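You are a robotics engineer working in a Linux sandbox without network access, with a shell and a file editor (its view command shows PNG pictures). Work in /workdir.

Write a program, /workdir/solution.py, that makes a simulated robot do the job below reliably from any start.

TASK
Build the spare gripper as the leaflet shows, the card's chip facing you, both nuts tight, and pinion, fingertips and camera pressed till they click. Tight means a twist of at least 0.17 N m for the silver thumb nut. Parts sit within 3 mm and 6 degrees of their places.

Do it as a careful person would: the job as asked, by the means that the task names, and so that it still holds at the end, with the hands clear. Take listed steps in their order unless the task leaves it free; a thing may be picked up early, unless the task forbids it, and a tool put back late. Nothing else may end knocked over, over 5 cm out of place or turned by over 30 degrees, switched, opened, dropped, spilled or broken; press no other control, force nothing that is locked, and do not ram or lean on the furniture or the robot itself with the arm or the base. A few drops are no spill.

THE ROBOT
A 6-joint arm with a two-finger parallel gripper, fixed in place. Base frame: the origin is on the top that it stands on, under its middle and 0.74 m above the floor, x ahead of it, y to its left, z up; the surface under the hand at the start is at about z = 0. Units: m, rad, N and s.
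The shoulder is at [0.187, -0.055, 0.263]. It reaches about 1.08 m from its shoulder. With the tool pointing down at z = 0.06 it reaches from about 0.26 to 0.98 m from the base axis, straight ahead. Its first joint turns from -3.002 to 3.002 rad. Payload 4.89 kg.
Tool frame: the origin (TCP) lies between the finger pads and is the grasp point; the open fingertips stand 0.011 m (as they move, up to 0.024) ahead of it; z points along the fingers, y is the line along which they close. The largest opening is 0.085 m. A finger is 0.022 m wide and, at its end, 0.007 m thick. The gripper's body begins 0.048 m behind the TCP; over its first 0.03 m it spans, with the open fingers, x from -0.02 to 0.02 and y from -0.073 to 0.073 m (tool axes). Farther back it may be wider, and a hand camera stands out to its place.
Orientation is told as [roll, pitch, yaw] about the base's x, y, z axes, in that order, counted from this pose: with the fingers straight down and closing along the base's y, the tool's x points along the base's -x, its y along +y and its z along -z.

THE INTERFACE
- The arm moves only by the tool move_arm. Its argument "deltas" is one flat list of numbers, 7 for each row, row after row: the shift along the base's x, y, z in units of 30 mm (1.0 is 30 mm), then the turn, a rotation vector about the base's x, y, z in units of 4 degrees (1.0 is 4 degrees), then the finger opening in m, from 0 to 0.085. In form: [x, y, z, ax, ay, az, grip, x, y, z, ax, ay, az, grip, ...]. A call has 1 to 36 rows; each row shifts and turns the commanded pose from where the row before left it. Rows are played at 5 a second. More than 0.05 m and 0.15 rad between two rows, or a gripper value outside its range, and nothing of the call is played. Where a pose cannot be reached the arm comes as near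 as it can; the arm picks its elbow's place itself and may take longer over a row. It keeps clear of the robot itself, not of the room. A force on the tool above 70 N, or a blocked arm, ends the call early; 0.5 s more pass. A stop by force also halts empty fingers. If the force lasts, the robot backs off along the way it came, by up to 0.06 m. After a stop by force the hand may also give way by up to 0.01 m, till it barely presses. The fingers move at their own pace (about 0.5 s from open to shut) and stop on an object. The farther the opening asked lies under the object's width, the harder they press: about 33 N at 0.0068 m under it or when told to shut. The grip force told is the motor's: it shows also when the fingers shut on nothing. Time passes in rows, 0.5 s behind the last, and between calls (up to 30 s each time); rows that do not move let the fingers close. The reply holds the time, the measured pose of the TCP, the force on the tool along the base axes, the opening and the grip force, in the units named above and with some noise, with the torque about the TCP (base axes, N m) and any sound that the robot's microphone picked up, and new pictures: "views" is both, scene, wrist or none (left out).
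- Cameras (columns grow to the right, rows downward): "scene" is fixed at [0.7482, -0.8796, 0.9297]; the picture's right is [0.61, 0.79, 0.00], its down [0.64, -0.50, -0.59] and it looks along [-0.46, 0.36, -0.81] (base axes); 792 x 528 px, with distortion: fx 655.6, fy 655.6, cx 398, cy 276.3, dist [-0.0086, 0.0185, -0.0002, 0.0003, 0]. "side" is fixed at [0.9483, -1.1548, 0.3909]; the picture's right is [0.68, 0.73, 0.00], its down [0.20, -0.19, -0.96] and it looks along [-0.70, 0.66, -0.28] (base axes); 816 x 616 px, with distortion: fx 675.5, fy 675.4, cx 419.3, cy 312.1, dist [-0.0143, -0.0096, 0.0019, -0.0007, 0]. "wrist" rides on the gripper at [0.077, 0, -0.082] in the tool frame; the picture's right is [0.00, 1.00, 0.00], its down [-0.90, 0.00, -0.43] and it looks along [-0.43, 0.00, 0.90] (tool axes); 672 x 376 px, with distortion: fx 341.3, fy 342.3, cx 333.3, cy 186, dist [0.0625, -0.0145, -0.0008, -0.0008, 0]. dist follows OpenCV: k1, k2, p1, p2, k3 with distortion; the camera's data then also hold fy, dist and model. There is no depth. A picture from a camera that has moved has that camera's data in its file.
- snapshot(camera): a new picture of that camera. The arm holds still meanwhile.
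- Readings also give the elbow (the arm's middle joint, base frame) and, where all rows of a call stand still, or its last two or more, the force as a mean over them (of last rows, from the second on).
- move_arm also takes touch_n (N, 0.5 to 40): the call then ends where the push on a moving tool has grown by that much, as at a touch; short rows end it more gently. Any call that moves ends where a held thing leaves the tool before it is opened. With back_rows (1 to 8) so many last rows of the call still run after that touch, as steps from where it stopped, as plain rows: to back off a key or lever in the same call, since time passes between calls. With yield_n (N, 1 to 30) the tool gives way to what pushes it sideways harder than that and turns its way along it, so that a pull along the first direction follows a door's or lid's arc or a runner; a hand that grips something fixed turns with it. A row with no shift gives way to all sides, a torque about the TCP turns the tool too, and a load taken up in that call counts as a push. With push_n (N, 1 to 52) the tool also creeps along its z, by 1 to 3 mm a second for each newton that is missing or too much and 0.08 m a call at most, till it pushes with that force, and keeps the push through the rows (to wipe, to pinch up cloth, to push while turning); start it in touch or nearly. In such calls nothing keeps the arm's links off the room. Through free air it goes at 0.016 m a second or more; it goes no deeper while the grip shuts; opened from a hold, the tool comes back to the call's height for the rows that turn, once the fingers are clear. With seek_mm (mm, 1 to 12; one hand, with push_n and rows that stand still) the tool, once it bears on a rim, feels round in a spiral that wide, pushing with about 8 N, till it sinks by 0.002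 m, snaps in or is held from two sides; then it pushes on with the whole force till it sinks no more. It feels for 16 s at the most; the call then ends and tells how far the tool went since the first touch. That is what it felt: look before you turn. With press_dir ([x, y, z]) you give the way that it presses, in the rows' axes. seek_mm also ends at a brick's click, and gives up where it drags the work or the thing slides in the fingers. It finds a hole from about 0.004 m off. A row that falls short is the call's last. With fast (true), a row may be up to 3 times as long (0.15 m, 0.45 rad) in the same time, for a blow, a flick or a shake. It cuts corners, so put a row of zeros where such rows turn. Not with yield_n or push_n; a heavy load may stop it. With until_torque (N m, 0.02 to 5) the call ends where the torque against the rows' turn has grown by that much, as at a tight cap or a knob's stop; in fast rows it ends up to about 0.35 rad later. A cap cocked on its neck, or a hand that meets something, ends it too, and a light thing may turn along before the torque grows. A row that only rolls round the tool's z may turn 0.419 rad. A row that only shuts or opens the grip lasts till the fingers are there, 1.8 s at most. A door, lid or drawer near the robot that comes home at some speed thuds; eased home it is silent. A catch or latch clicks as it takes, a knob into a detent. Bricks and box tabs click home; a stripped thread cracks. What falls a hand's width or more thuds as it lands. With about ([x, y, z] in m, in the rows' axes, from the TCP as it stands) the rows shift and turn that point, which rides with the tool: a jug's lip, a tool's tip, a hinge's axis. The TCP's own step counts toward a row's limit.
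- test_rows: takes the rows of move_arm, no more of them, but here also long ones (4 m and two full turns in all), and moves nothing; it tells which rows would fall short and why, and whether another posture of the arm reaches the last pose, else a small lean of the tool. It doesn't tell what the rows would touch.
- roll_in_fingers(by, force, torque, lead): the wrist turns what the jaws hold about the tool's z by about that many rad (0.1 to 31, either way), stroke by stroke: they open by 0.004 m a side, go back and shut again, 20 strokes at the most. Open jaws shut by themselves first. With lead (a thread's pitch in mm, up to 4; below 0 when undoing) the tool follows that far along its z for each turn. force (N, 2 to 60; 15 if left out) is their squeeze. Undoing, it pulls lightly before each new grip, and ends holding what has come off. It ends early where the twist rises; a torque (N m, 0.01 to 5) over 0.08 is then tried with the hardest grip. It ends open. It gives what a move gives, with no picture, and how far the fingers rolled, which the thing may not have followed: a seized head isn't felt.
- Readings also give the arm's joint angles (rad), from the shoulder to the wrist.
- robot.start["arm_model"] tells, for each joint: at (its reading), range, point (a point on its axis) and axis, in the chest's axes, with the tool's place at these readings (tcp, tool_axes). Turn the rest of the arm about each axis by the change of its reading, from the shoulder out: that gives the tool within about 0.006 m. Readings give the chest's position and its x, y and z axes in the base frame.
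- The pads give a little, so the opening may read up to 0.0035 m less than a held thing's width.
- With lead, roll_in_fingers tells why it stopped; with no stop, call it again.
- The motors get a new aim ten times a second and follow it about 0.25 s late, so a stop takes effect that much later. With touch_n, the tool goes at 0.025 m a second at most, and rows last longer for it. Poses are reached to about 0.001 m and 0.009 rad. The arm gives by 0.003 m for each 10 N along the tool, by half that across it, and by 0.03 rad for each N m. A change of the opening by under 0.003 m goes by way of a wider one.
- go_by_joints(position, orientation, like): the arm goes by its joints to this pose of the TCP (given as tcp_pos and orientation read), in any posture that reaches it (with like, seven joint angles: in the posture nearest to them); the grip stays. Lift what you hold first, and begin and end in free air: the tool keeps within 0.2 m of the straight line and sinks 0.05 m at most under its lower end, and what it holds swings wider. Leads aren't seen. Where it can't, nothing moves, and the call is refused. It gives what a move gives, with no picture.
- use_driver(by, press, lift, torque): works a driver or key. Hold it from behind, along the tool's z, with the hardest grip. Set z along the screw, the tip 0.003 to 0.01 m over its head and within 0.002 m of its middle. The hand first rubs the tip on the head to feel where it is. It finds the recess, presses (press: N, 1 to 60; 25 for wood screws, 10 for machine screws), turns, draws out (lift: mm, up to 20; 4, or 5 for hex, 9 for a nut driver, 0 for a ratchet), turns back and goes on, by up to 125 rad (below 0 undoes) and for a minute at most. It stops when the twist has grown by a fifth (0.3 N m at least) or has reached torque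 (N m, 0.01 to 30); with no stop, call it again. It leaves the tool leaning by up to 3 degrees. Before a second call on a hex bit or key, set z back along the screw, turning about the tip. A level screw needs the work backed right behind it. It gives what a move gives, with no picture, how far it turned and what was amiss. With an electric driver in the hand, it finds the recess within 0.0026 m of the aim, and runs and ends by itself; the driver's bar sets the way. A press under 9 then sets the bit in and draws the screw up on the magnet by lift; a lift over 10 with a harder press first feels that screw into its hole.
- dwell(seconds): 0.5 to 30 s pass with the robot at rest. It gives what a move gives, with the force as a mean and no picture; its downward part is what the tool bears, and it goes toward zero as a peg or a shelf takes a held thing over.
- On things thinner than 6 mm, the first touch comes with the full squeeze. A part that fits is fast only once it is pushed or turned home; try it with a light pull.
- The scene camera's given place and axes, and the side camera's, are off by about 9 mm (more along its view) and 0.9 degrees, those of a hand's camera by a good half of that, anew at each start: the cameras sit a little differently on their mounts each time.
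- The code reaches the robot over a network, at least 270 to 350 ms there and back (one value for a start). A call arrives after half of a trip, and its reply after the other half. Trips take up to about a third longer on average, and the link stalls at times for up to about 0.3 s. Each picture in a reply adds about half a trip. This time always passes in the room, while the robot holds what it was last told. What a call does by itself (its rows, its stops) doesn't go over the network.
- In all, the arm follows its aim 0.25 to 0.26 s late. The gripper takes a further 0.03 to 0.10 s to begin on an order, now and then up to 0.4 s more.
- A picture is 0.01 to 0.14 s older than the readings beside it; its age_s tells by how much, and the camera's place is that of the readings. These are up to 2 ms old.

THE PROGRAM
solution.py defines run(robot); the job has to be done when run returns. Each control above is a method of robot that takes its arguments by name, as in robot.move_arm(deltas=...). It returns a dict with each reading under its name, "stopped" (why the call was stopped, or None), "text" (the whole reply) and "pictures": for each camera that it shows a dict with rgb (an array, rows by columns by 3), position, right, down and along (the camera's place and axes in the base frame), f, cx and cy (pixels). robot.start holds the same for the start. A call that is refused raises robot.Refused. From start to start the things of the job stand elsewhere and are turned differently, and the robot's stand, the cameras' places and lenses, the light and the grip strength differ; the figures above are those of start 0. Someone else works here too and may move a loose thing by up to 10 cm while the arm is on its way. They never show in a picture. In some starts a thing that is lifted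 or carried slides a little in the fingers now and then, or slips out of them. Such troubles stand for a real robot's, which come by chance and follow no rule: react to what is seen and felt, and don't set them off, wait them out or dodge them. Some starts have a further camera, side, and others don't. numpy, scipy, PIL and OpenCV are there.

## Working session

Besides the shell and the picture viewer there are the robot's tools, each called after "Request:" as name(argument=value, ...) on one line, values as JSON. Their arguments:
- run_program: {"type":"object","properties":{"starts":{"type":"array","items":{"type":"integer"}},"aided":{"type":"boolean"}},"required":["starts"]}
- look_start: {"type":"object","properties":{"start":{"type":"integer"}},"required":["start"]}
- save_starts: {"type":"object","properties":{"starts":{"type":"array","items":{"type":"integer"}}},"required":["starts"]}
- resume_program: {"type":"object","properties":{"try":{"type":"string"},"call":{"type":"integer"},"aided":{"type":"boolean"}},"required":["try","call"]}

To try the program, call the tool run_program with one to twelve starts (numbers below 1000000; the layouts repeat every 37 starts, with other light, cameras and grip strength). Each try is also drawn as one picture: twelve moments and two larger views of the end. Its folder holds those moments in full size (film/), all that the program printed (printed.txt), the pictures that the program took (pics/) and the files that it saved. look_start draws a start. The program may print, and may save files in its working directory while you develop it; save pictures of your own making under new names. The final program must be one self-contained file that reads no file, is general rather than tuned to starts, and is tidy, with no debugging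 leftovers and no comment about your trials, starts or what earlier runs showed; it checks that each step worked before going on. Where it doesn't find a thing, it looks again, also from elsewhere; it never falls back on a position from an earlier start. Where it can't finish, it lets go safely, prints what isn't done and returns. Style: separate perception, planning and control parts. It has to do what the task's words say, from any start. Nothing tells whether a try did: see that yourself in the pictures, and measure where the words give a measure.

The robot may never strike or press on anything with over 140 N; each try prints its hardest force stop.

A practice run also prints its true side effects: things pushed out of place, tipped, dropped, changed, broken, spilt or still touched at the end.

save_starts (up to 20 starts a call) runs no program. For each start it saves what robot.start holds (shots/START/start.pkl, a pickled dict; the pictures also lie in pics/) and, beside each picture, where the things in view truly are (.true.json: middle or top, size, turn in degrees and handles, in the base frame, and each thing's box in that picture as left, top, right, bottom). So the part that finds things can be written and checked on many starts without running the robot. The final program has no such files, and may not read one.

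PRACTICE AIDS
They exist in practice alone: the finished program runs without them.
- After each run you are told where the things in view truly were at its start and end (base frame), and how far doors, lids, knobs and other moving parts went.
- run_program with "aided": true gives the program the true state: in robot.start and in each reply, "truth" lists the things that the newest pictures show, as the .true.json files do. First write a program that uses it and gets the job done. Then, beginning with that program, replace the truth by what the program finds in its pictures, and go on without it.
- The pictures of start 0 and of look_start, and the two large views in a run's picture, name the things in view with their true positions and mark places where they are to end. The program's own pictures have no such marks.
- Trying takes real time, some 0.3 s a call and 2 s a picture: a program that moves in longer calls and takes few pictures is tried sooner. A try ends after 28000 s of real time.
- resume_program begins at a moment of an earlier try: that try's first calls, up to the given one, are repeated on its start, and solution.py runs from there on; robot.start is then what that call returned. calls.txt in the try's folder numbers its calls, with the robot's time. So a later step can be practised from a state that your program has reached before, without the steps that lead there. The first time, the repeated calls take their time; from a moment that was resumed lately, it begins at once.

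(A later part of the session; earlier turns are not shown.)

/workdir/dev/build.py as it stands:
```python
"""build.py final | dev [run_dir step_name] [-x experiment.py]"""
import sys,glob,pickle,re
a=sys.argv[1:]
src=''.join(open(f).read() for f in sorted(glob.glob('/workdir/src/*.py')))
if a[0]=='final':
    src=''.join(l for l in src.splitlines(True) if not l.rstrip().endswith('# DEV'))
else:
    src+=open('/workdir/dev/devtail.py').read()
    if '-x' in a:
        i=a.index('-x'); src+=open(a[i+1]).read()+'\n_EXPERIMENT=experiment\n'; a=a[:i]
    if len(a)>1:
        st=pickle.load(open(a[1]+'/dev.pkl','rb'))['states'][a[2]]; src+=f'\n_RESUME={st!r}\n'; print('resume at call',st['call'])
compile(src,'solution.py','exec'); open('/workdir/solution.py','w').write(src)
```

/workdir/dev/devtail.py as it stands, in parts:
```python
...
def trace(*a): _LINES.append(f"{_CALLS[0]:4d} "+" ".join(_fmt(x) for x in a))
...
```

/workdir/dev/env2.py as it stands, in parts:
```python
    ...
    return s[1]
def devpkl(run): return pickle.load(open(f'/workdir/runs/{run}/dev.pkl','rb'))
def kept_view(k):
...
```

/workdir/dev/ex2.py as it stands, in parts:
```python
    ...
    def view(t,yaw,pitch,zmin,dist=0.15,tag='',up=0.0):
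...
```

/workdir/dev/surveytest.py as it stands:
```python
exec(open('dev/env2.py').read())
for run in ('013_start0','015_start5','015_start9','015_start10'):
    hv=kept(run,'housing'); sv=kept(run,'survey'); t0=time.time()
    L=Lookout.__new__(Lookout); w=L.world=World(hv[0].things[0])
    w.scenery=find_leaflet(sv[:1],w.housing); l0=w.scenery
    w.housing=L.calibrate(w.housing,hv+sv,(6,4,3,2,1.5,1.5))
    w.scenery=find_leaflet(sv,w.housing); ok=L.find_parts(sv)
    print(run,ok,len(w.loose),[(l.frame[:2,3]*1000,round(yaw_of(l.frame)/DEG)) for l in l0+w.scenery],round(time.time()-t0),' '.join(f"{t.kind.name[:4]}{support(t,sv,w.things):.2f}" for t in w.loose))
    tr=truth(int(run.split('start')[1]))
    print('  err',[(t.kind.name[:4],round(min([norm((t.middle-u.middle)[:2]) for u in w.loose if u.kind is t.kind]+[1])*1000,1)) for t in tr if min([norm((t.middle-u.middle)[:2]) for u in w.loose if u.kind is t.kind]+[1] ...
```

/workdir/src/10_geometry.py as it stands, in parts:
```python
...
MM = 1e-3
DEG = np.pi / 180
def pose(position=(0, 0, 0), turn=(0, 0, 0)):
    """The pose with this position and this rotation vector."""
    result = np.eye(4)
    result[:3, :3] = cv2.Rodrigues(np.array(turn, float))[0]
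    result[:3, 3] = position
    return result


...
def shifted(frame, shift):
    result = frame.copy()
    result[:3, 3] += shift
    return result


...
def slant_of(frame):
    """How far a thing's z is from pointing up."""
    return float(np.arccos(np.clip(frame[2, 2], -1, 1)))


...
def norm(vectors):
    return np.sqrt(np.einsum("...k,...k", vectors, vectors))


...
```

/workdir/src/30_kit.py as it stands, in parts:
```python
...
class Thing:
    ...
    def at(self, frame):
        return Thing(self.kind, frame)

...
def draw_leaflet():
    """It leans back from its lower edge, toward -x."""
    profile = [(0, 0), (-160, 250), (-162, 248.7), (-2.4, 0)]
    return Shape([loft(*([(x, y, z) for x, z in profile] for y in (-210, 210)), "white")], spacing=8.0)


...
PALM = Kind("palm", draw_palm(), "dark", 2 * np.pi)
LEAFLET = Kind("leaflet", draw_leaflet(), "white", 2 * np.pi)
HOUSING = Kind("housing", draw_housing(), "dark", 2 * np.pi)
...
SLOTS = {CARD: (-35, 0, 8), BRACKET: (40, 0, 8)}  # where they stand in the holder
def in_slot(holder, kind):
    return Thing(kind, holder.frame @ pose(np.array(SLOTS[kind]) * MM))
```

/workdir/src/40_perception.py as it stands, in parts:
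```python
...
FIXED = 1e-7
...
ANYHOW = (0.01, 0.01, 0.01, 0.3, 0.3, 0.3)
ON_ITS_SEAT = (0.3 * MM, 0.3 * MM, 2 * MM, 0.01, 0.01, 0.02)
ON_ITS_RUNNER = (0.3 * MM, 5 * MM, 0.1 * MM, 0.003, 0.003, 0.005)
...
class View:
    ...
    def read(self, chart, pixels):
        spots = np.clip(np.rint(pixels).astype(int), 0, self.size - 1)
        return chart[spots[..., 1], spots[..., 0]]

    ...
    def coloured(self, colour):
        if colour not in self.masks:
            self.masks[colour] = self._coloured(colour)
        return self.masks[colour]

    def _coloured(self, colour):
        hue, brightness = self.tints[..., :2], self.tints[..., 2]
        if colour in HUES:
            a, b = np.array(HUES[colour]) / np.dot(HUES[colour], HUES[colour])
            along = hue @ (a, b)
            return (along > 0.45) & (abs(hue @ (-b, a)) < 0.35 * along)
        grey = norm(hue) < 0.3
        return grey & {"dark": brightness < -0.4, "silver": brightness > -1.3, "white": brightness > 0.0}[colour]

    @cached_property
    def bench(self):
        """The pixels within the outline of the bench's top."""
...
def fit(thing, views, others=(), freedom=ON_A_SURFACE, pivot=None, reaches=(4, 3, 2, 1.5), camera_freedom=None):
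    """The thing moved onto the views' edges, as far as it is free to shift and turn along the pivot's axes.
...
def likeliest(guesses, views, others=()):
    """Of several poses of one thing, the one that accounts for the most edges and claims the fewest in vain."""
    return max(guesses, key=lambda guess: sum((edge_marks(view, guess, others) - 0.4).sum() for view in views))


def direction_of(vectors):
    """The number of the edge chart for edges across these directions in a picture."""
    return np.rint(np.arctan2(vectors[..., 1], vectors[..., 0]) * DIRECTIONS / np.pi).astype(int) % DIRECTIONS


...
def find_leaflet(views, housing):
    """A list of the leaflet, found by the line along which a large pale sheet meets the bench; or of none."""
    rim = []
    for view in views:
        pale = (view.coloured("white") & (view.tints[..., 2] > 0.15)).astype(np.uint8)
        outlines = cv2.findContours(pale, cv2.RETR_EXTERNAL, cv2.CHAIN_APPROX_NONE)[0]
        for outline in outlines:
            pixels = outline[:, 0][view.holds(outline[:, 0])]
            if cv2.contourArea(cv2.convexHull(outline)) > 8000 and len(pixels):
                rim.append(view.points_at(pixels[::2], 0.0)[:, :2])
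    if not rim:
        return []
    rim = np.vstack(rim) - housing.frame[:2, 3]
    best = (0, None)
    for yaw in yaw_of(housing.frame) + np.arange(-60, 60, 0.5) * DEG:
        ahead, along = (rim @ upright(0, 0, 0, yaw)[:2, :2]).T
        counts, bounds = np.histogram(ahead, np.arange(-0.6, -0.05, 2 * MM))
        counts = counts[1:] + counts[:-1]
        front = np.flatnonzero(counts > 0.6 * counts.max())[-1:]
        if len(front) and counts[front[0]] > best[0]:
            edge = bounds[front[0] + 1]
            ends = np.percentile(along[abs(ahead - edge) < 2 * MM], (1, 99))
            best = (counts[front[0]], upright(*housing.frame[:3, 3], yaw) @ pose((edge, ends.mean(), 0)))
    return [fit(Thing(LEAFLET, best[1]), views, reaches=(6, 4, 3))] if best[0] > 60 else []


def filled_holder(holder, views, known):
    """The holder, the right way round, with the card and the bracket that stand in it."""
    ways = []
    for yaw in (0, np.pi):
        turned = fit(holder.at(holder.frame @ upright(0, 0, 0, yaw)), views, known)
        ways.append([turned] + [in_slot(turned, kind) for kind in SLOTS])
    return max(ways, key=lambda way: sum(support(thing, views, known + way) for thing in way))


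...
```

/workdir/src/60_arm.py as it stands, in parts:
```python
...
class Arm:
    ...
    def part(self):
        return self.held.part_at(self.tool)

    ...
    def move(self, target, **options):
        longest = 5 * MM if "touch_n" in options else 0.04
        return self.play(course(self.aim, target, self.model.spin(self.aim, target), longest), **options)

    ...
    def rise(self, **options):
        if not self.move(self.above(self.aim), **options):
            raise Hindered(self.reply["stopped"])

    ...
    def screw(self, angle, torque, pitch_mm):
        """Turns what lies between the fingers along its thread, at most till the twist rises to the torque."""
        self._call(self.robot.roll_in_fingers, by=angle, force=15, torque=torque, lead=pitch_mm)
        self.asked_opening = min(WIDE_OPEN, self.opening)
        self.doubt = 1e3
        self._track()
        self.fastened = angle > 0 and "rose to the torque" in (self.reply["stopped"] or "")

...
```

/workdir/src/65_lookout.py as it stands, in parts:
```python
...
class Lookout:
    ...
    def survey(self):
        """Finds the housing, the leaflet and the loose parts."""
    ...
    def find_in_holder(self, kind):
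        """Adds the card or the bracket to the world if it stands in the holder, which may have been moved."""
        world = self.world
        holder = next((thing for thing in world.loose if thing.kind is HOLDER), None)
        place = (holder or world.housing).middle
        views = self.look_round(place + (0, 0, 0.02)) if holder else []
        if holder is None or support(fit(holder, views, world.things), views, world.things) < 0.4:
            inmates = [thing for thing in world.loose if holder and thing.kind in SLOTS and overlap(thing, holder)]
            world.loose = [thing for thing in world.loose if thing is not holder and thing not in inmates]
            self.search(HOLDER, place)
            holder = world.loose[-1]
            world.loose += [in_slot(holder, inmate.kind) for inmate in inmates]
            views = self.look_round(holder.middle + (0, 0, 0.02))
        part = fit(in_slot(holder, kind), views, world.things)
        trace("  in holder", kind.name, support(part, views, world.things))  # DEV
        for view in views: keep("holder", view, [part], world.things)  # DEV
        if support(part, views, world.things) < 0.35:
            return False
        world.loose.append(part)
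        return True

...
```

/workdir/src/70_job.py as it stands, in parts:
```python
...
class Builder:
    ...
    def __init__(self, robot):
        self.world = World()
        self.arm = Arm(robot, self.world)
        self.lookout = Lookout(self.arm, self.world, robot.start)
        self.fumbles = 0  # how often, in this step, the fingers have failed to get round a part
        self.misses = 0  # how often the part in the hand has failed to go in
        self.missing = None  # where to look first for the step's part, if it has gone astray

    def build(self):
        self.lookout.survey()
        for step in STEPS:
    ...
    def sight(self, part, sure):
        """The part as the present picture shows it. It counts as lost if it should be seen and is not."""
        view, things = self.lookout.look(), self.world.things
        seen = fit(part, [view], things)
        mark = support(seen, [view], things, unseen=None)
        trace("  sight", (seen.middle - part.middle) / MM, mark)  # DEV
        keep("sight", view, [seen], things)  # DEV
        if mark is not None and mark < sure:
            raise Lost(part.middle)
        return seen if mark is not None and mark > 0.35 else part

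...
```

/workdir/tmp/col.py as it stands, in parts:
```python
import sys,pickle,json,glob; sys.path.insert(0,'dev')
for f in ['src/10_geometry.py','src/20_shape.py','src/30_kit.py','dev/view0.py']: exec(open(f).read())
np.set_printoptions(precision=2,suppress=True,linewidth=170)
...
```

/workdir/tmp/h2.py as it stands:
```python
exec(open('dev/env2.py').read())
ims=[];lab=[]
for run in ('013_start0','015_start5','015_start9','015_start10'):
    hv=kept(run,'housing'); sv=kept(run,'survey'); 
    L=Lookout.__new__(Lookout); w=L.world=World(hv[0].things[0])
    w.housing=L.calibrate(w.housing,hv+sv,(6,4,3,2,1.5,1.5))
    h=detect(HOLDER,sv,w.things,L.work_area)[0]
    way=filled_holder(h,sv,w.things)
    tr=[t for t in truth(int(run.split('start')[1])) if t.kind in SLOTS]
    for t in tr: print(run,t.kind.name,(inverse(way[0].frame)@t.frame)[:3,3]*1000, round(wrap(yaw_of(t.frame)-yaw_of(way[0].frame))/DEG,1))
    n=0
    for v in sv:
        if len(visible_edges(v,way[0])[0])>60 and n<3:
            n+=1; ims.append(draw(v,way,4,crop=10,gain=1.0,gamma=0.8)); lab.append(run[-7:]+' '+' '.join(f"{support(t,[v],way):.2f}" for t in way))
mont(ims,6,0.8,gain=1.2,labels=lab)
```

View /workdir/tmp/a.png

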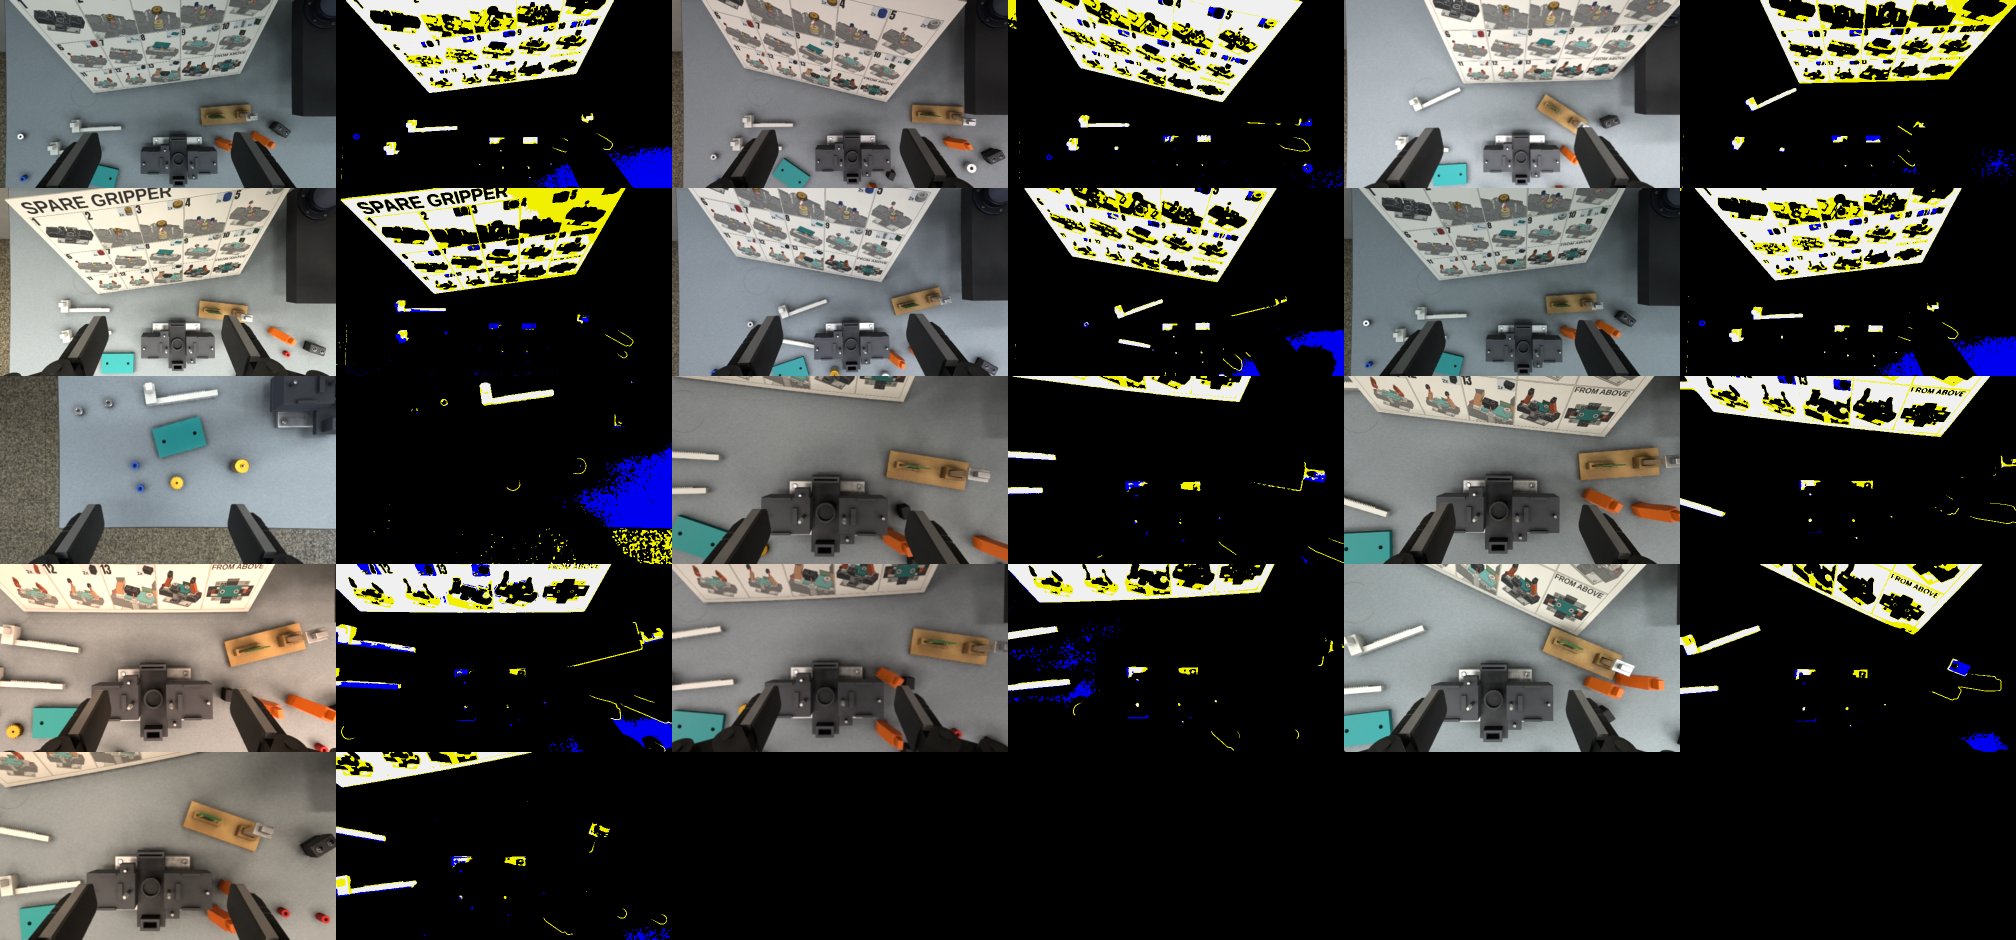

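```bash
cd /workdir && export OMP_NUM_THREADS=1 OPENBLAS_NUM_THREADS=1 && python3 - <<'E'
p='src/40_perception.py'; s=open(p).read()
old=s[s.index('        pale = (view.coloured("white")'):s.index("        for outline in outlines:\n            pixels = outline")]
new='''        outlines = cv2.findContours(view.coloured("paper").astype(np.uint8), cv2.RETR_EXTERNAL, cv2.CHAIN_APPROX_NONE)[0]
'''
s=s.replace(old,new)
s=s.replace('''        grey = norm(hue) < 0.3
''','''        grey = norm(hue) < 0.3
        if colour == "paper":
            warmth = cv2.blur(hue[..., 0] - hue[..., 1], (3, 3))
            return grey & (((warmth > 0.07) & (brightness > -0.2)) | (brightness > 0.35))
''')
s=s.replace('''ON_ITS_SEAT =''','''IN_A_SLOT = (1 * MM, 1 * MM, FIXED, 0.1, 0.01, 0.03)
ON_ITS_SEAT =''')
s=s.replace('''def direction_of(''','''def refit(part, views, others):
    """A loose part, fitted as freely as it can move where it is: flat on the bench, or leaning in a slot."""
    if part.kind not in SLOTS or slant_of(part.frame) > 20 * DEG:
        return fit(part, views, others)
    frames = [part.frame @ pose(turn=(lean * DEG, 0, 0)) for lean in (0, -5, 5)]
    return likeliest([fit(part.at(frame), views, others, IN_A_SLOT, frame) for frame in frames], views, others)


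def direction_of(''',1)
s=s.replace("[in_slot(turned, kind) for kind in SLOTS])","[refit(in_slot(turned, kind), views, known + [turned]) for kind in SLOTS])")
open(p,'w').write(s)
p='src/30_kit.py'; s=open(p).read()
s=s.replace('''for y in (-210, 210)), "white")]''','''for y in (-210, 210)), "paper")]''').replace('''draw_leaflet(), "white"''','''draw_leaflet(), "paper"''')
open(p,'w').write(s)
p='src/65_lookout.py'; s=open(p).read()
s=s.replace("part = fit(in_slot(holder, kind), views, world.things)","part = refit(in_slot(holder, kind), views, world.things)")
open(p,'w').write(s)
p='src/70_job.py'; s=open(p).read()
s=s.replace("seen = fit(part, [view], things)\n        mark","seen = refit(part, [view], things)\n        mark")
s=s.replace('''        self.misses = 0
        arm.rise(picture=True)
''','''        self.misses = 0
        if step.kind in SLOTS and slant_of(arm.part.frame) < 20 * DEG:
            arm.move(shifted(arm.aim, 18 * MM * arm.part.frame[:3, 2]))
        arm.rise(picture=True)
''')
open(p,'w').write(s)
E
sed -i 's/for t in tr: print(run,t.kind.name.*/for t in tr: u=[u for u in way if u.kind is t.kind][0]; print(run,t.kind.name,(u.middle-t.middle)*1000,slant_of(u.frame)\/DEG,support(u,sv,way))/' tmp/h2.py; python3 tmp/h2.py; sed -i "s/('013_start0',/('018_start0','015_start6',/" dev/surveytest.py; timeout 500 python3 dev/surveytest.py
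```

```text
013_start0 card [-0.3 -0.1  0.1] 0.5955567008530225 0.28675859716036434
013_start0 bracket [-0.5 -0.6 -0. ] 1.2840485289594805 0.7526832377106278
015_start5 card [-0.1  0.1  0.1] 0.3004319504848218 0.3223889549843938
015_start5 bracket [0.5 0.3 0.8] 8.776579000984373 0.8106233886152516
015_start9 card [-1.4  0.4 -0. ] 0.8101934610644739 0.09893374705713547
015_start9 bracket [ 0.2 -0.3 -0. ] 1.2606776433410525 0.7865369643303298
015_start10 card [-0.2  0.2 -0. ] 0.806071099576398 0.206463893820662
015_start10 bracket [ 0.8 -0.1 -0. ] 0.8972139779616369 0.7805391745166227
018_start0 True 21 [(array([  69. , -523.8]), 7), (array([  67.4, -518.7]), 7)] 39 cove0.91 hold0.76 card0.27 brac0.73 fing0.83 fing0.83 moto0.73 pini0.70 spac0.91 spac0.91 end 0.94 end 0.93 came0.74 fing0.92 fing0.75 rack0.85 rack0.81 thum0.82 thum0.76 roll0.84 roll0.74
  err [] None
015_start6 True 21 [(array([  69.9, -445. ]), 1), (array([  67.3, -455.6]), 1)] 38 cove0.88 hold0.77 card0.23 brac0.84 fing0.79 fing0.76 moto0.70 pini0.75 spac0.95 spac0.95 end 0.96 end 0.90 came0.74 fing0.80 fing0.78 rack0.75 rack0.74 thum0.82 thum0.73 roll0.79 roll0.78
  err [('card', np.float64(2.6))] None
015_start5 True 21 [(array([  75.1, -594.9]), -14), (array([  73.8, -594.7]), -14)] 38 cove0.93 hold0.78 card0.32 brac0.81 fing0.81 fing0.81 moto0.83 pini0.69 spac0.94 spac0.94 end 0.96 end 0.95 came0.71 fing0.84 fing0.80 rack0.83 rack0.80 thum0.82 thum0.77 roll0.83 roll0.82
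  err [('pini', np.float64(1.6))] None
015_start9 True 21 [(array([ 107.3, -517.5]), 8), (array([ 104.9, -510.7]), 8)] 40 cove0.88 hold0.78 card0.10 brac0.79 fing0.81 fing0.78 moto0.81 pini0.77 spac0.95 spac0.95 end 0.95 end 0.93 came0.72 fing0.83 fing0.81 rack0.83 rack0.81 thum0.82 thum0.80 roll0.84 roll0.79
  err [] None
015_start10 True 21 [(array([  64.2, -607.5]), -12), (array([  63.5, -605.8]), -11)] 38 cove0.91 hold0.78 card0.21 brac0.78 fing0.84 fing0.80 moto0.70 pini0.68 spac0.94 spac0.93 end 0.93 end 0.91 came0.69 fing0.88 fing0.83 rack0.82 rack0.72 thum0.84 thum0.76 roll0.76 roll0.69
  err [('roll', np.float64(1.9))] None
```

```bash
cd /workdir && python3 dev/build.py dev runs/018_start0 card
```

```text
resume at call 370
```

Request:
resume_program(try="018_start0", call=370)

```text
start 0: the program ran to its end; ended at 1323 s after 89 calls; force stops 2, the hardest at 88 N; side effects: none; picture: runs/019_start0/film.png
truly, at the start (base frame, m): gear motor middle [0.4, -0.624, 0.019], turned 101.0 degrees; teal cover plate middle [0.326, -0.708, 0.004], turned 76.0 degrees; blue spacer middle [0.398, -0.806, 0.006], turned 69.0 degrees; steel roller middle [0.398, -0.729, 0.005], turned 72.0 degrees; red end stop middle [0.342, -0.256, 0.007], turned 122.0 degrees; toothed rack middle [0.244, -0.773, 0.016], turned 92.0 degrees; orange finger middle [0.234, -0.367, 0.037], turned 110.0 degrees; blue spacer middle [0.327, -0.914, 0.006], turned 125.0 degrees; steel roller middle [0.213, -0.923, 0.005], turned 83.0 degrees; red end stop middle [0.468, -0.097, 0.007], turned 65.0 degrees; toothed rack middle [0.184, -0.716, 0.016], turned 92.0 degrees; orange finger middle [0.221, -0.27, 0.037], turned 55.0 degrees; green circuit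 card middle [0.162, -0.387, 0.031], turned 94.0 degrees; camera bracket middle [0.156, -0.312, 0.045], turned 94.0 degrees; brass pinion middle [0.457, -0.709, 0.005], turned 104.0 degrees; rubber fingertip middle [0.405, -0.306, 0.012], turned 91.0 degrees
truly, at the end (base frame, m): gear motor middle [0.265, -0.495, 0.056], turned 85.0 degrees; teal cover plate middle [0.326, -0.708, 0.004], turned 76.0 degrees; blue spacer middle [0.27, -0.52, 0.068], turned 20.0 degrees; steel roller middle [0.238, -0.525, 0.067], turned 59.0 degrees; red end stop middle [0.342, -0.257, 0.007], turned 119.0 degrees; toothed rack middle [0.244, -0.773, 0.016], turned 92.0 degrees; orange finger middle [0.27, -0.552, 0.099], turned 90.0 degrees; blue spacer middle [0.27, -0.459, 0.068], turned 132.0 degrees; steel roller middle [0.302, -0.455, 0.067], turned -117.0 degrees; red end stop middle [0.27, -0.577, 0.069], turned 11.0 degrees; toothed rack middle [0.184, -0.716, 0.016], turned 92.0 degrees; orange finger middle [0.221, -0.27, 0.037], turned 55.0 degrees; green circuit card middle [0.217, -0.49, 0.057], turned 90.0 degrees; camera bracket middle [0.156, -0.312, 0.045], turned 94.0 degrees; brass pinion middle [0.258, -0.502, 0.068], turned 91.0 degrees; rubber fingertip middle [0.405, -0.306, 0.012], turned 91.0 degrees
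Stopped: the finger was not found
Not done: left finger, right finger, left fingertip, right fingertip, camera
```

```bash
cd /workdir; ls runs/019_start0; paste <(head -60 runs/018_start0/calls.txt | tail -34) <(head -60 runs/019_start0/calls.txt | tail -34); sed -n '368,372p' runs/018_start0/calls.txt runs/019_start0/calls.txt; wc -l runs/019_start0/calls.txt; cut -c1-200 runs/019_start0/trace.txt | head -30
```

```text
calls.txt
dev.pkl
film
film.png
pics
printed.txt
solution.py
trace.txt
27 103.8 s test_rows	27 100.2 s test_rows
28 108.7 s move_arm	28 105.1 s move_arm
29 109.3 s test_rows	29 105.7 s test_rows
30 114.1 s move_arm	30 110.4 s move_arm
31 144.6 s test_rows	31 140.9 s test_rows
32 151.7 s move_arm	32 147.8 s move_arm
33 156.2 s move_arm	33 152.3 s move_arm
34 159.7 s move_arm	34 155.5 s move_arm
35 160.8 s move_arm	35 156.6 s move_arm
36 162.8 s move_arm	36 158.6 s move_arm
37 167.1 s move_arm	37 162.9 s move_arm
38 168.6 s test_rows	38 164.1 s test_rows
39 173.2 s move_arm	39 168.8 s move_arm
40 178.6 s move_arm	40 174.1 s move_arm
41 179.6 s move_arm	41 174.9 s move_arm
42 180.6 s move_arm	42 175.9 s move_arm
43 181.7 s move_arm	43 177.0 s move_arm
44 182.7 s move_arm	44 178.0 s move_arm
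45 183.8 s move_arm	45 179.1 s move_arm
46 186.4 s move_arm	46 181.7 s move_arm
47 188.2 s move_arm	47 183.5 s move_arm
48 189.6 s move_arm	48 184.8 s move_arm
49 191.3 s move_arm	49 186.4 s move_arm
50 192.9 s move_arm	50 188.0 s move_arm
51 194.5 s move_arm	51 189.7 s move_arm
52 196.2 s move_arm	52 191.3 s move_arm
53 199.9 s move_arm	53 195.0 s move_arm
54 202.2 s test_rows	54 196.9 s test_rows
55 208.0 s move_arm	55 202.8 s move_arm
56 214.2 s move_arm	56 209.0 s move_arm
57 217.2 s move_arm	57 211.7 s move_arm
58 218.2 s move_arm	58 212.7 s move_arm
59 220.4 s move_arm	59 214.8 s move_arm
60 224.6 s move_arm	60 219.1 s move_arm
368 1317.7 s move_arm
369 1319.3 s move_arm
370 1322.9 s move_arm
371 1324.4 s test_rows
372 1330.6 s move_arm
459 runs/019_start0/calls.txt
 373 card pick [162.2 -387.2 30.8] w 35.80 yaw 3.96 lean 0.00 1.10 0.44
 374   sight [0.16 0.59 0.01] 0.61
 378   sight [0.51 -0.43 -0.01] 0.93
 380   sight [-0.04 0.04 0.01] 0.91
 381   closed 35.90 [-0.05 -0.15 0.13]
 384   put goal [-0.00 -0.00 1.0] yaw 0.01 lean 0.10 0.26
 388   touch 0.03 [0.30 0.20 0.10] False
 389   push -0.07 [0.03 2.0 7.8] False
 395   placed [0.16 -0.39 2.0] 0.89 1 False
 396 left finger pick [233.8 -366.9 36.3] w 19.50 yaw -70.78 lean 0.00 1.10 0.50
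 397   sight [0.12 -0.27 0.00] 0.77
 398   sight [0.13 0.23 0.00] 0.76
 400   sight [0.06 0.09 0.00] 0.78
 401   closed 20.20 [0.03 0.00 0.37]
 403   put goal [-0.00 -0.00 1.0] yaw -89.99 lean 0.12 0.50
 404   slide left [] 0.00
 407   touch -2.99 [0.30 -0.10 0.20] False
 408   push -15.30 [-0.32 0.48 1.7] False
 411   slid home -0.21 [-0.09 -0.01 0.13]
 413   placed [-0.05 0.16 -2.7] 0.40 1 False
 419   placed [-0.51 0.11 -0.86] 0.25 3 False
 459 real time 851.18 cpu 43.47 rss 368
```

```bash
cd /workdir
cat > dev/steps.py <<'E'
"""steps.py RUN... : one line per step, and everything unusual"""
import sys,re,glob
for run in sys.argv[1:]:
  for d in sorted(glob.glob('/workdir/runs/'+run)):
    print('==',d.split('/')[-1]); row=''
    try: lines=open(d+'/trace.txt').read().split('\n')
    except OSError: print('no trace'); continue
    for l in lines:
        m=re.match(r' *(\d+) +(.*)',l)
        if not m:
            if l.strip(): print(l[:200])
            continue
        n,t=m.groups(); w=t.split()
        nums=lambda: re.findall(r'-?\d+\.\d+',t)
        if ' pick ' in t:
            if row: print(row)
            v=nums(); name=t.split(' pick')[0]; row=f"{n} {name[0]+name.split()[-1][:7] if ' ' in name else name} w{float(v[3]):.0f} y{float(v[4]):.0f} l{float(v[5]):.0f} s"
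        elif w[0]=='sight': row+=(w[-1][1:] if w[-1]!='None' else '-')
        elif w[0]=='closed': pass
        elif w[0]=='put': row+=f" {'' if w[1]=='goal' else 'BENCH'}>y{float(w[w.index('yaw')+1]):.0f}"
        elif w[0] in('touch','push','seek','harder'): row+=f" {w[0][0].upper() if w[0] in('seek','harder') else w[0][0]}{float(w[1]):.1f}"
        elif w[0]=='placed': v=nums(); row+=f" P{float(v[2]):.1f}/{v[3][1:]}"+('' if w[-2]=='1' else 'x'+w[-2])+('!' if w[-1]=='True' else '')
        elif w[0]=='screw': row+=f" n{float(nums()[2]):.1f}"+('T' if 'rose to the torque' in t else '' if t.endswith('None') else ' '+t[t.rindex(']')+1:][:90])
        elif w[0]=='slide': row+=' sl'+t[t.index('['):].replace(' ',',')
        elif t.startswith('slid home'): row+=f" h{float(w[2]):.1f}"
        elif t.startswith('> fingers rolled') or t=='> heard: snap' or w[0]=='housing': pass
        else:
            if row: print(row)
            row=''; print('  ',n,t[:330])
    if row: print(row)
E
python3 dev/steps.py 018_start0; python3 dev/build.py dev
```

```text
== 018_start0
   30 survey [270.2 -490.1] 0.26 21 [cove0.91 hold0.76 card0.43 brac0.71 fing0.83 fing0.83 moto0.73 pini0.69 spac0.92 spac0.91 end 0.94 end 0.93 came0.74 fing0.92 fing0.75 rack0.85 rack0.80 thum0.82 thum0.76 roll0.84 roll0.74 leaf0.67]
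31 motor w25 y-75 l0 s.74.80.81 >y-75 t7.9 p-0.3 P0.6/.74
54 pinion w24 y-75 l0 s.67.54.52 >y-75 t-0.0 p-0.0 P-0.1/.51!
75 lspacer w14 y-75 l0 s.90.89.90 >y-90 t0.2 p0.2 P0.5/.80
94 rspacer w14 y-75 l10 s.90.89.88 >y-90 t-0.0 p-0.1 P-0.8/.85
113 broller w16 y-75 l0 s.79.00
   115 LOST [398.5 -728.8 4.1]
   128 examine roller [425.0 -774.1 4.1] [-0.00 0.00 1.0] [[[425.0 -774.2 4.1] [-0.00 0.00 1.0] 0.77]]
129 broller w16 y-75 l0 s.77.70.60 >y-45 t9.2 p0.4 P0.3/.79
151 froller w16 y150 l10 s.76.88.77 >y-45 t2.9 p-0.1 P1.5/.79
175 lstop w14 y-30 l0 s.95.94.93 >y-90 t-0.0 p-0.0 P-0.2/.90
196 rstop w14 y-45 l0 s.97.97.93 >y-90 t-0.1 p-0.1 P-0.1/.93
216 lrack w12 y2 l0 s.76.78.67 >y0 sl[],0.00 t0.1 p-0.1 h0.4 P-0.1/.80
240 rrack w12 y-178 l0 s.93.93.91 >y0 sl[],0.00 t0.3 p0.3 h0.0 P0.1/.88
266 cover w56 y-104 l0 s.98.98.96 >y-90 t-0.4 p-0.5 P0.2/.94
287 lnut w24 y-60 l0 s.73.84.86 >y-75 t-0.4 p-0.4 n2.6 n-0.3 n-0.6T P1.1/.75!
319 rnut w24 y-45 l0 s.74.84.86 >y-75 t-0.4 p-0.5 n2.6 n-0.1 n-0.6T P0.9/.80!
348 bracket w17 y-86 l0 s.84.88.86 >y-90 t-0.2 p-0.2 P-0.4/.89
371 card w36 y-176 l0 s.53.23.17 >y-180 t14.9 p-0.1 P-1.4/.07 P0.9/.06x3
   416 in holder card 0.00
   460 real time 1076.70 cpu 167.28 rss 436
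```

Request:
run_program(starts=[6,5,11,3])

```text
start 6: the program ran to its end; ended at 1971 s after 585 calls; force stops 0; side effects: grip tip1 on the floor; picture: runs/020_start6/film.png
truly, at the start (base frame, m): gear motor middle [0.383, -0.579, 0.019], turned 74.0 degrees; teal cover plate middle [0.328, -0.687, 0.004], turned 92.0 degrees; blue spacer middle [0.387, -0.692, 0.006], turned 51.0 degrees; steel roller middle [0.461, -0.705, 0.005], turned 107.0 degrees; red end stop middle [0.449, -0.319, 0.007], turned 116.0 degrees; toothed rack middle [0.241, -0.757, 0.016], turned 85.0 degrees; orange finger middle [0.372, -0.378, 0.037], turned 91.0 degrees; blue spacer middle [0.415, -0.795, 0.006], turned 121.0 degrees; steel roller middle [0.364, -0.836, 0.005], turned 128.0 degrees; red end stop middle [0.378, -0.058, 0.007], turned 101.0 degrees; toothed rack middle [0.106, -0.725, 0.016], turned 115.0 degrees; orange finger middle [0.265, -0.362, 0.037], turned 54.0 degrees; green circuit card middle [0.145, -0.402, 0.031], turned 57.0 degrees; camera bracket middle [0.185, -0.338, 0.045], turned 57.0 degrees; brass pinion middle [0.418, -0.748, 0.005], turned 103.0 degrees; rubber fingertip middle [0.258, -0.275, 0.012], turned 115.0 degrees
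truly, at the end (base frame, m): gear motor middle [0.27, -0.49, 0.053], turned 58.0 degrees; teal cover plate middle [0.271, -0.49, 0.078], turned 90.0 degrees; blue spacer middle [0.27, -0.46, 0.068], turned -10.0 degrees; steel roller middle [0.302, -0.455, 0.067], turned 137.0 degrees; red end stop middle [0.27, -0.403, 0.069], turned 100.0 degrees; toothed rack middle [0.264, -0.48, 0.078], turned -90.0 degrees; orange finger middle [0.271, -0.552, 0.114], turned 90.0 degrees; blue spacer middle [0.27, -0.52, 0.068], turned 105.0 degrees; steel roller middle [0.238, -0.525, 0.067], turned 157.0 degrees; red end stop middle [0.27, -0.577, 0.069], turned 42.0 degrees; toothed rack middle [0.276, -0.5, 0.078], turned 90.0 degrees; orange finger middle [0.27, -0.428, 0.114], turned -90.0 degrees; green circuit card middle [0.217, -0.49, 0.057], turned 90.0 degrees; camera bracket middle [0.326, -0.49, 0.07], turned 90.0 degrees; brass pinion middle [0.27, -0.49, 0.068], turned 103.0 degrees; rubber fingertip middle [0.258, -0.275, 0.012], turned 115.0 degrees
Stopped: the fingertip was not found
Not done: left fingertip, right fingertip, camera

start 5: the program ran to its end; ended at 1687 s after 534 calls; force stops 0; side effects: none; picture: runs/020_start5/film.png
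truly, at the start (base frame, m): gear motor middle [0.462, -0.571, 0.019], turned 120.0 degrees; teal cover plate middle [0.334, -0.663, 0.004], turned 55.0 degrees; blue spacer middle [0.345, -0.866, 0.006], turned 70.0 degrees; steel roller middle [0.471, -0.71, 0.005], turned 58.0 degrees; red end stop middle [0.306, -0.264, 0.007], turned 105.0 degrees; toothed rack middle [0.241, -0.756, 0.016], turned 89.0 degrees; orange finger middle [0.369, -0.428, 0.037], turned 79.0 degrees; blue spacer middle [0.452, -0.764, 0.006], turned 59.0 degrees; steel roller middle [0.276, -0.879, 0.005], turned 91.0 degrees; red end stop middle [0.418, -0.115, 0.007], turned 92.0 degrees; toothed rack middle [0.177, -0.725, 0.016], turned 90.0 degrees; orange finger middle [0.236, -0.213, 0.037], turned 116.0 degrees; green circuit card middle [0.161, -0.282, 0.031], turned 87.0 degrees; camera bracket middle [0.168, -0.207, 0.045], turned 87.0 degrees; brass pinion middle [0.417, -0.702, 0.005], turned 113.0 degrees; rubber fingertip middle [0.258, -0.28, 0.012], turned 100.0 degrees
truly, at the end (base frame, m): gear motor middle [0.27, -0.49, 0.053], turned 90.0 degrees; teal cover plate middle [0.271, -0.49, 0.078], turned 90.0 degrees; blue spacer middle [0.27, -0.461, 0.068], turned 55.0 degrees; steel roller middle [0.302, -0.455, 0.067], turned 89.0 degrees; red end stop middle [0.27, -0.403, 0.069], turned 135.0 degrees; toothed rack middle [0.276, -0.5, 0.078], turned 90.0 degrees; orange finger middle [0.269, -0.552, 0.114], turned 90.0 degrees; blue spacer middle [0.27, -0.521, 0.068], turned 45.0 degrees; steel roller middle [0.238, -0.525, 0.067], turned 135.0 degrees; red end stop middle [0.27, -0.577, 0.069], turned 47.0 degrees; toothed rack middle [0.264, -0.481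, 0.078], turned -90.0 degrees; orange finger middle [0.27, -0.429, 0.114], turned -90.0 degrees; green circuit card middle [0.217, -0.49, 0.057], turned 90.0 degrees; camera bracket middle [0.326, -0.49, 0.07], turned 90.0 degrees; brass pinion middle [0.27, -0.49, 0.068], turned 114.0 degrees; rubber fingertip middle [0.269, -0.545, 0.149], turned 90.0 degrees
The gripper is built.

start 11: the program ran to its end; ended at 1746 s after 539 calls; force stops 0; side effects: none; picture: runs/020_start11/film.png
truly, at the start (base frame, m): gear motor middle [0.329, -0.588, 0.019], turned 128.0 degrees; teal cover plate middle [0.331, -0.691, 0.004], turned 78.0 degrees; blue spacer middle [0.391, -0.79, 0.006], turned 117.0 degrees; steel roller middle [0.476, -0.766, 0.005], turned 85.0 degrees; red end stop middle [0.35, -0.262, 0.007], turned 116.0 degrees; toothed rack middle [0.234, -0.781, 0.016], turned 94.0 degrees; orange finger middle [0.19, -0.394, 0.037], turned 85.0 degrees; blue spacer middle [0.289, -0.865, 0.006], turned 80.0 degrees; steel roller middle [0.329, -0.902, 0.005], turned 128.0 degrees; red end stop middle [0.417, -0.236, 0.007], turned 90.0 degrees; toothed rack middle [0.125, -0.746, 0.016], turned 122.0 degrees; orange finger middle [0.286, -0.228, 0.037], turned 110.0 degrees; green circuit card middle [0.146, -0.311, 0.031], turned 81.0 degrees; camera bracket middle [0.156, -0.237, 0.045], turned 81.0 degrees; brass pinion middle [0.423, -0.689, 0.005], turned 73.0 degrees; rubber fingertip middle [0.444, -0.452, 0.012], turned 60.0 degrees
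truly, at the end (base frame, m): gear motor middle [0.27, -0.49, 0.053], turned 69.0 degrees; teal cover plate middle [0.271, -0.49, 0.078], turned 90.0 degrees; blue spacer middle [0.271, -0.52, 0.068], turned 103.0 degrees; steel roller middle [0.238, -0.525, 0.067], turned 122.0 degrees; red end stop middle [0.27, -0.577, 0.069], turned 85.0 degrees; toothed rack middle [0.264, -0.48, 0.078], turned -90.0 degrees; orange finger middle [0.27, -0.428, 0.114], turned -90.0 degrees; blue spacer middle [0.27, -0.46, 0.068], turned 81.0 degrees; steel roller middle [0.302, -0.455, 0.067], turned -66.0 degrees; red end stop middle [0.27, -0.403, 0.069], turned -32.0 degrees; toothed rack middle [0.276, -0.499, 0.078], turned 90.0 degrees; orange finger middle [0.271, -0.551, 0.114], turned 90.0 degrees; green circuit card middle [0.217, -0.49, 0.057], turned 90.0 degrees; camera bracket middle [0.326, -0.49, 0.07], turned 90.0 degrees; brass pinion middle [0.27, -0.49, 0.068], turned 72.0 degrees; rubber fingertip middle [0.271, -0.544, 0.149], turned 90.0 degrees
The gripper is built.

start 3: the program ran to its end; ended at 2386 s after 643 calls; force stops 0; side effects: none; picture: runs/020_start3/film.png
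truly, at the start (base frame, m): gear motor middle [0.465, -0.66, 0.018], turned 93.0 degrees; teal cover plate middle [0.345, -0.738, 0.004], turned 92.0 degrees; blue spacer middle [0.354, -0.865, 0.006], turned 121.0 degrees; steel roller middle [0.243, -0.869, 0.004], turned 119.0 degrees; red end stop middle [0.409, -0.305, 0.007], turned 105.0 degrees; toothed rack middle [0.252, -0.757, 0.015], turned 72.0 degrees; orange finger middle [0.251, -0.318, 0.036], turned 58.0 degrees; blue spacer middle [0.457, -0.762, 0.006], turned 79.0 degrees; steel roller middle [0.226, -0.932, 0.004], turned 92.0 degrees; red end stop middle [0.332, -0.136, 0.007], turned 53.0 degrees; toothed rack middle [0.04, -0.781, 0.015], turned 91.0 degrees; orange finger middle [0.269, -0.229, 0.036], turned 112.0 degrees; green circuit card middle [0.193, -0.308, 0.031], turned 94.0 degrees; camera bracket middle [0.186, -0.233, 0.044], turned 94.0 degrees; brass pinion middle [0.419, -0.607, 0.004], turned 70.0 degrees; rubber fingertip middle [0.361, -0.302, 0.012], turned 112.0 degrees
truly, at the end (base frame, m): gear motor middle [0.27, -0.49, 0.052], turned 78.0 degrees; teal cover plate middle [0.27, -0.489, 0.078], turned 89.0 degrees; blue spacer middle [0.27, -0.461, 0.068], turned 105.0 degrees; steel roller middle [0.238, -0.525, 0.066], turned 165.0 degrees; red end stop middle [0.27, -0.403, 0.069], turned 75.0 degrees; toothed rack middle [0.276, -0.5, 0.077], turned 90.0 degrees; orange finger middle [0.271, -0.428, 0.113], turned -90.0 degrees; blue spacer middle [0.27, -0.52, 0.068], turned 64.0 degrees; steel roller middle [0.302, -0.455, 0.066], turned -95.0 degrees; red end stop middle [0.27, -0.577, 0.069], turned 18.0 degrees; toothed rack middle [0.264,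 -0.48, 0.077], turned -91.0 degrees; orange finger middle [0.27, -0.552, 0.113], turned 90.0 degrees; green circuit card middle [0.217, -0.49, 0.057], turned 90.0 degrees; camera bracket middle [0.326, -0.49, 0.07], turned 90.0 degrees; brass pinion middle [0.27, -0.49, 0.068], turned 70.0 degrees; rubber fingertip middle [0.27, -0.545, 0.149], turned 90.0 degrees
The gripper is built.
```

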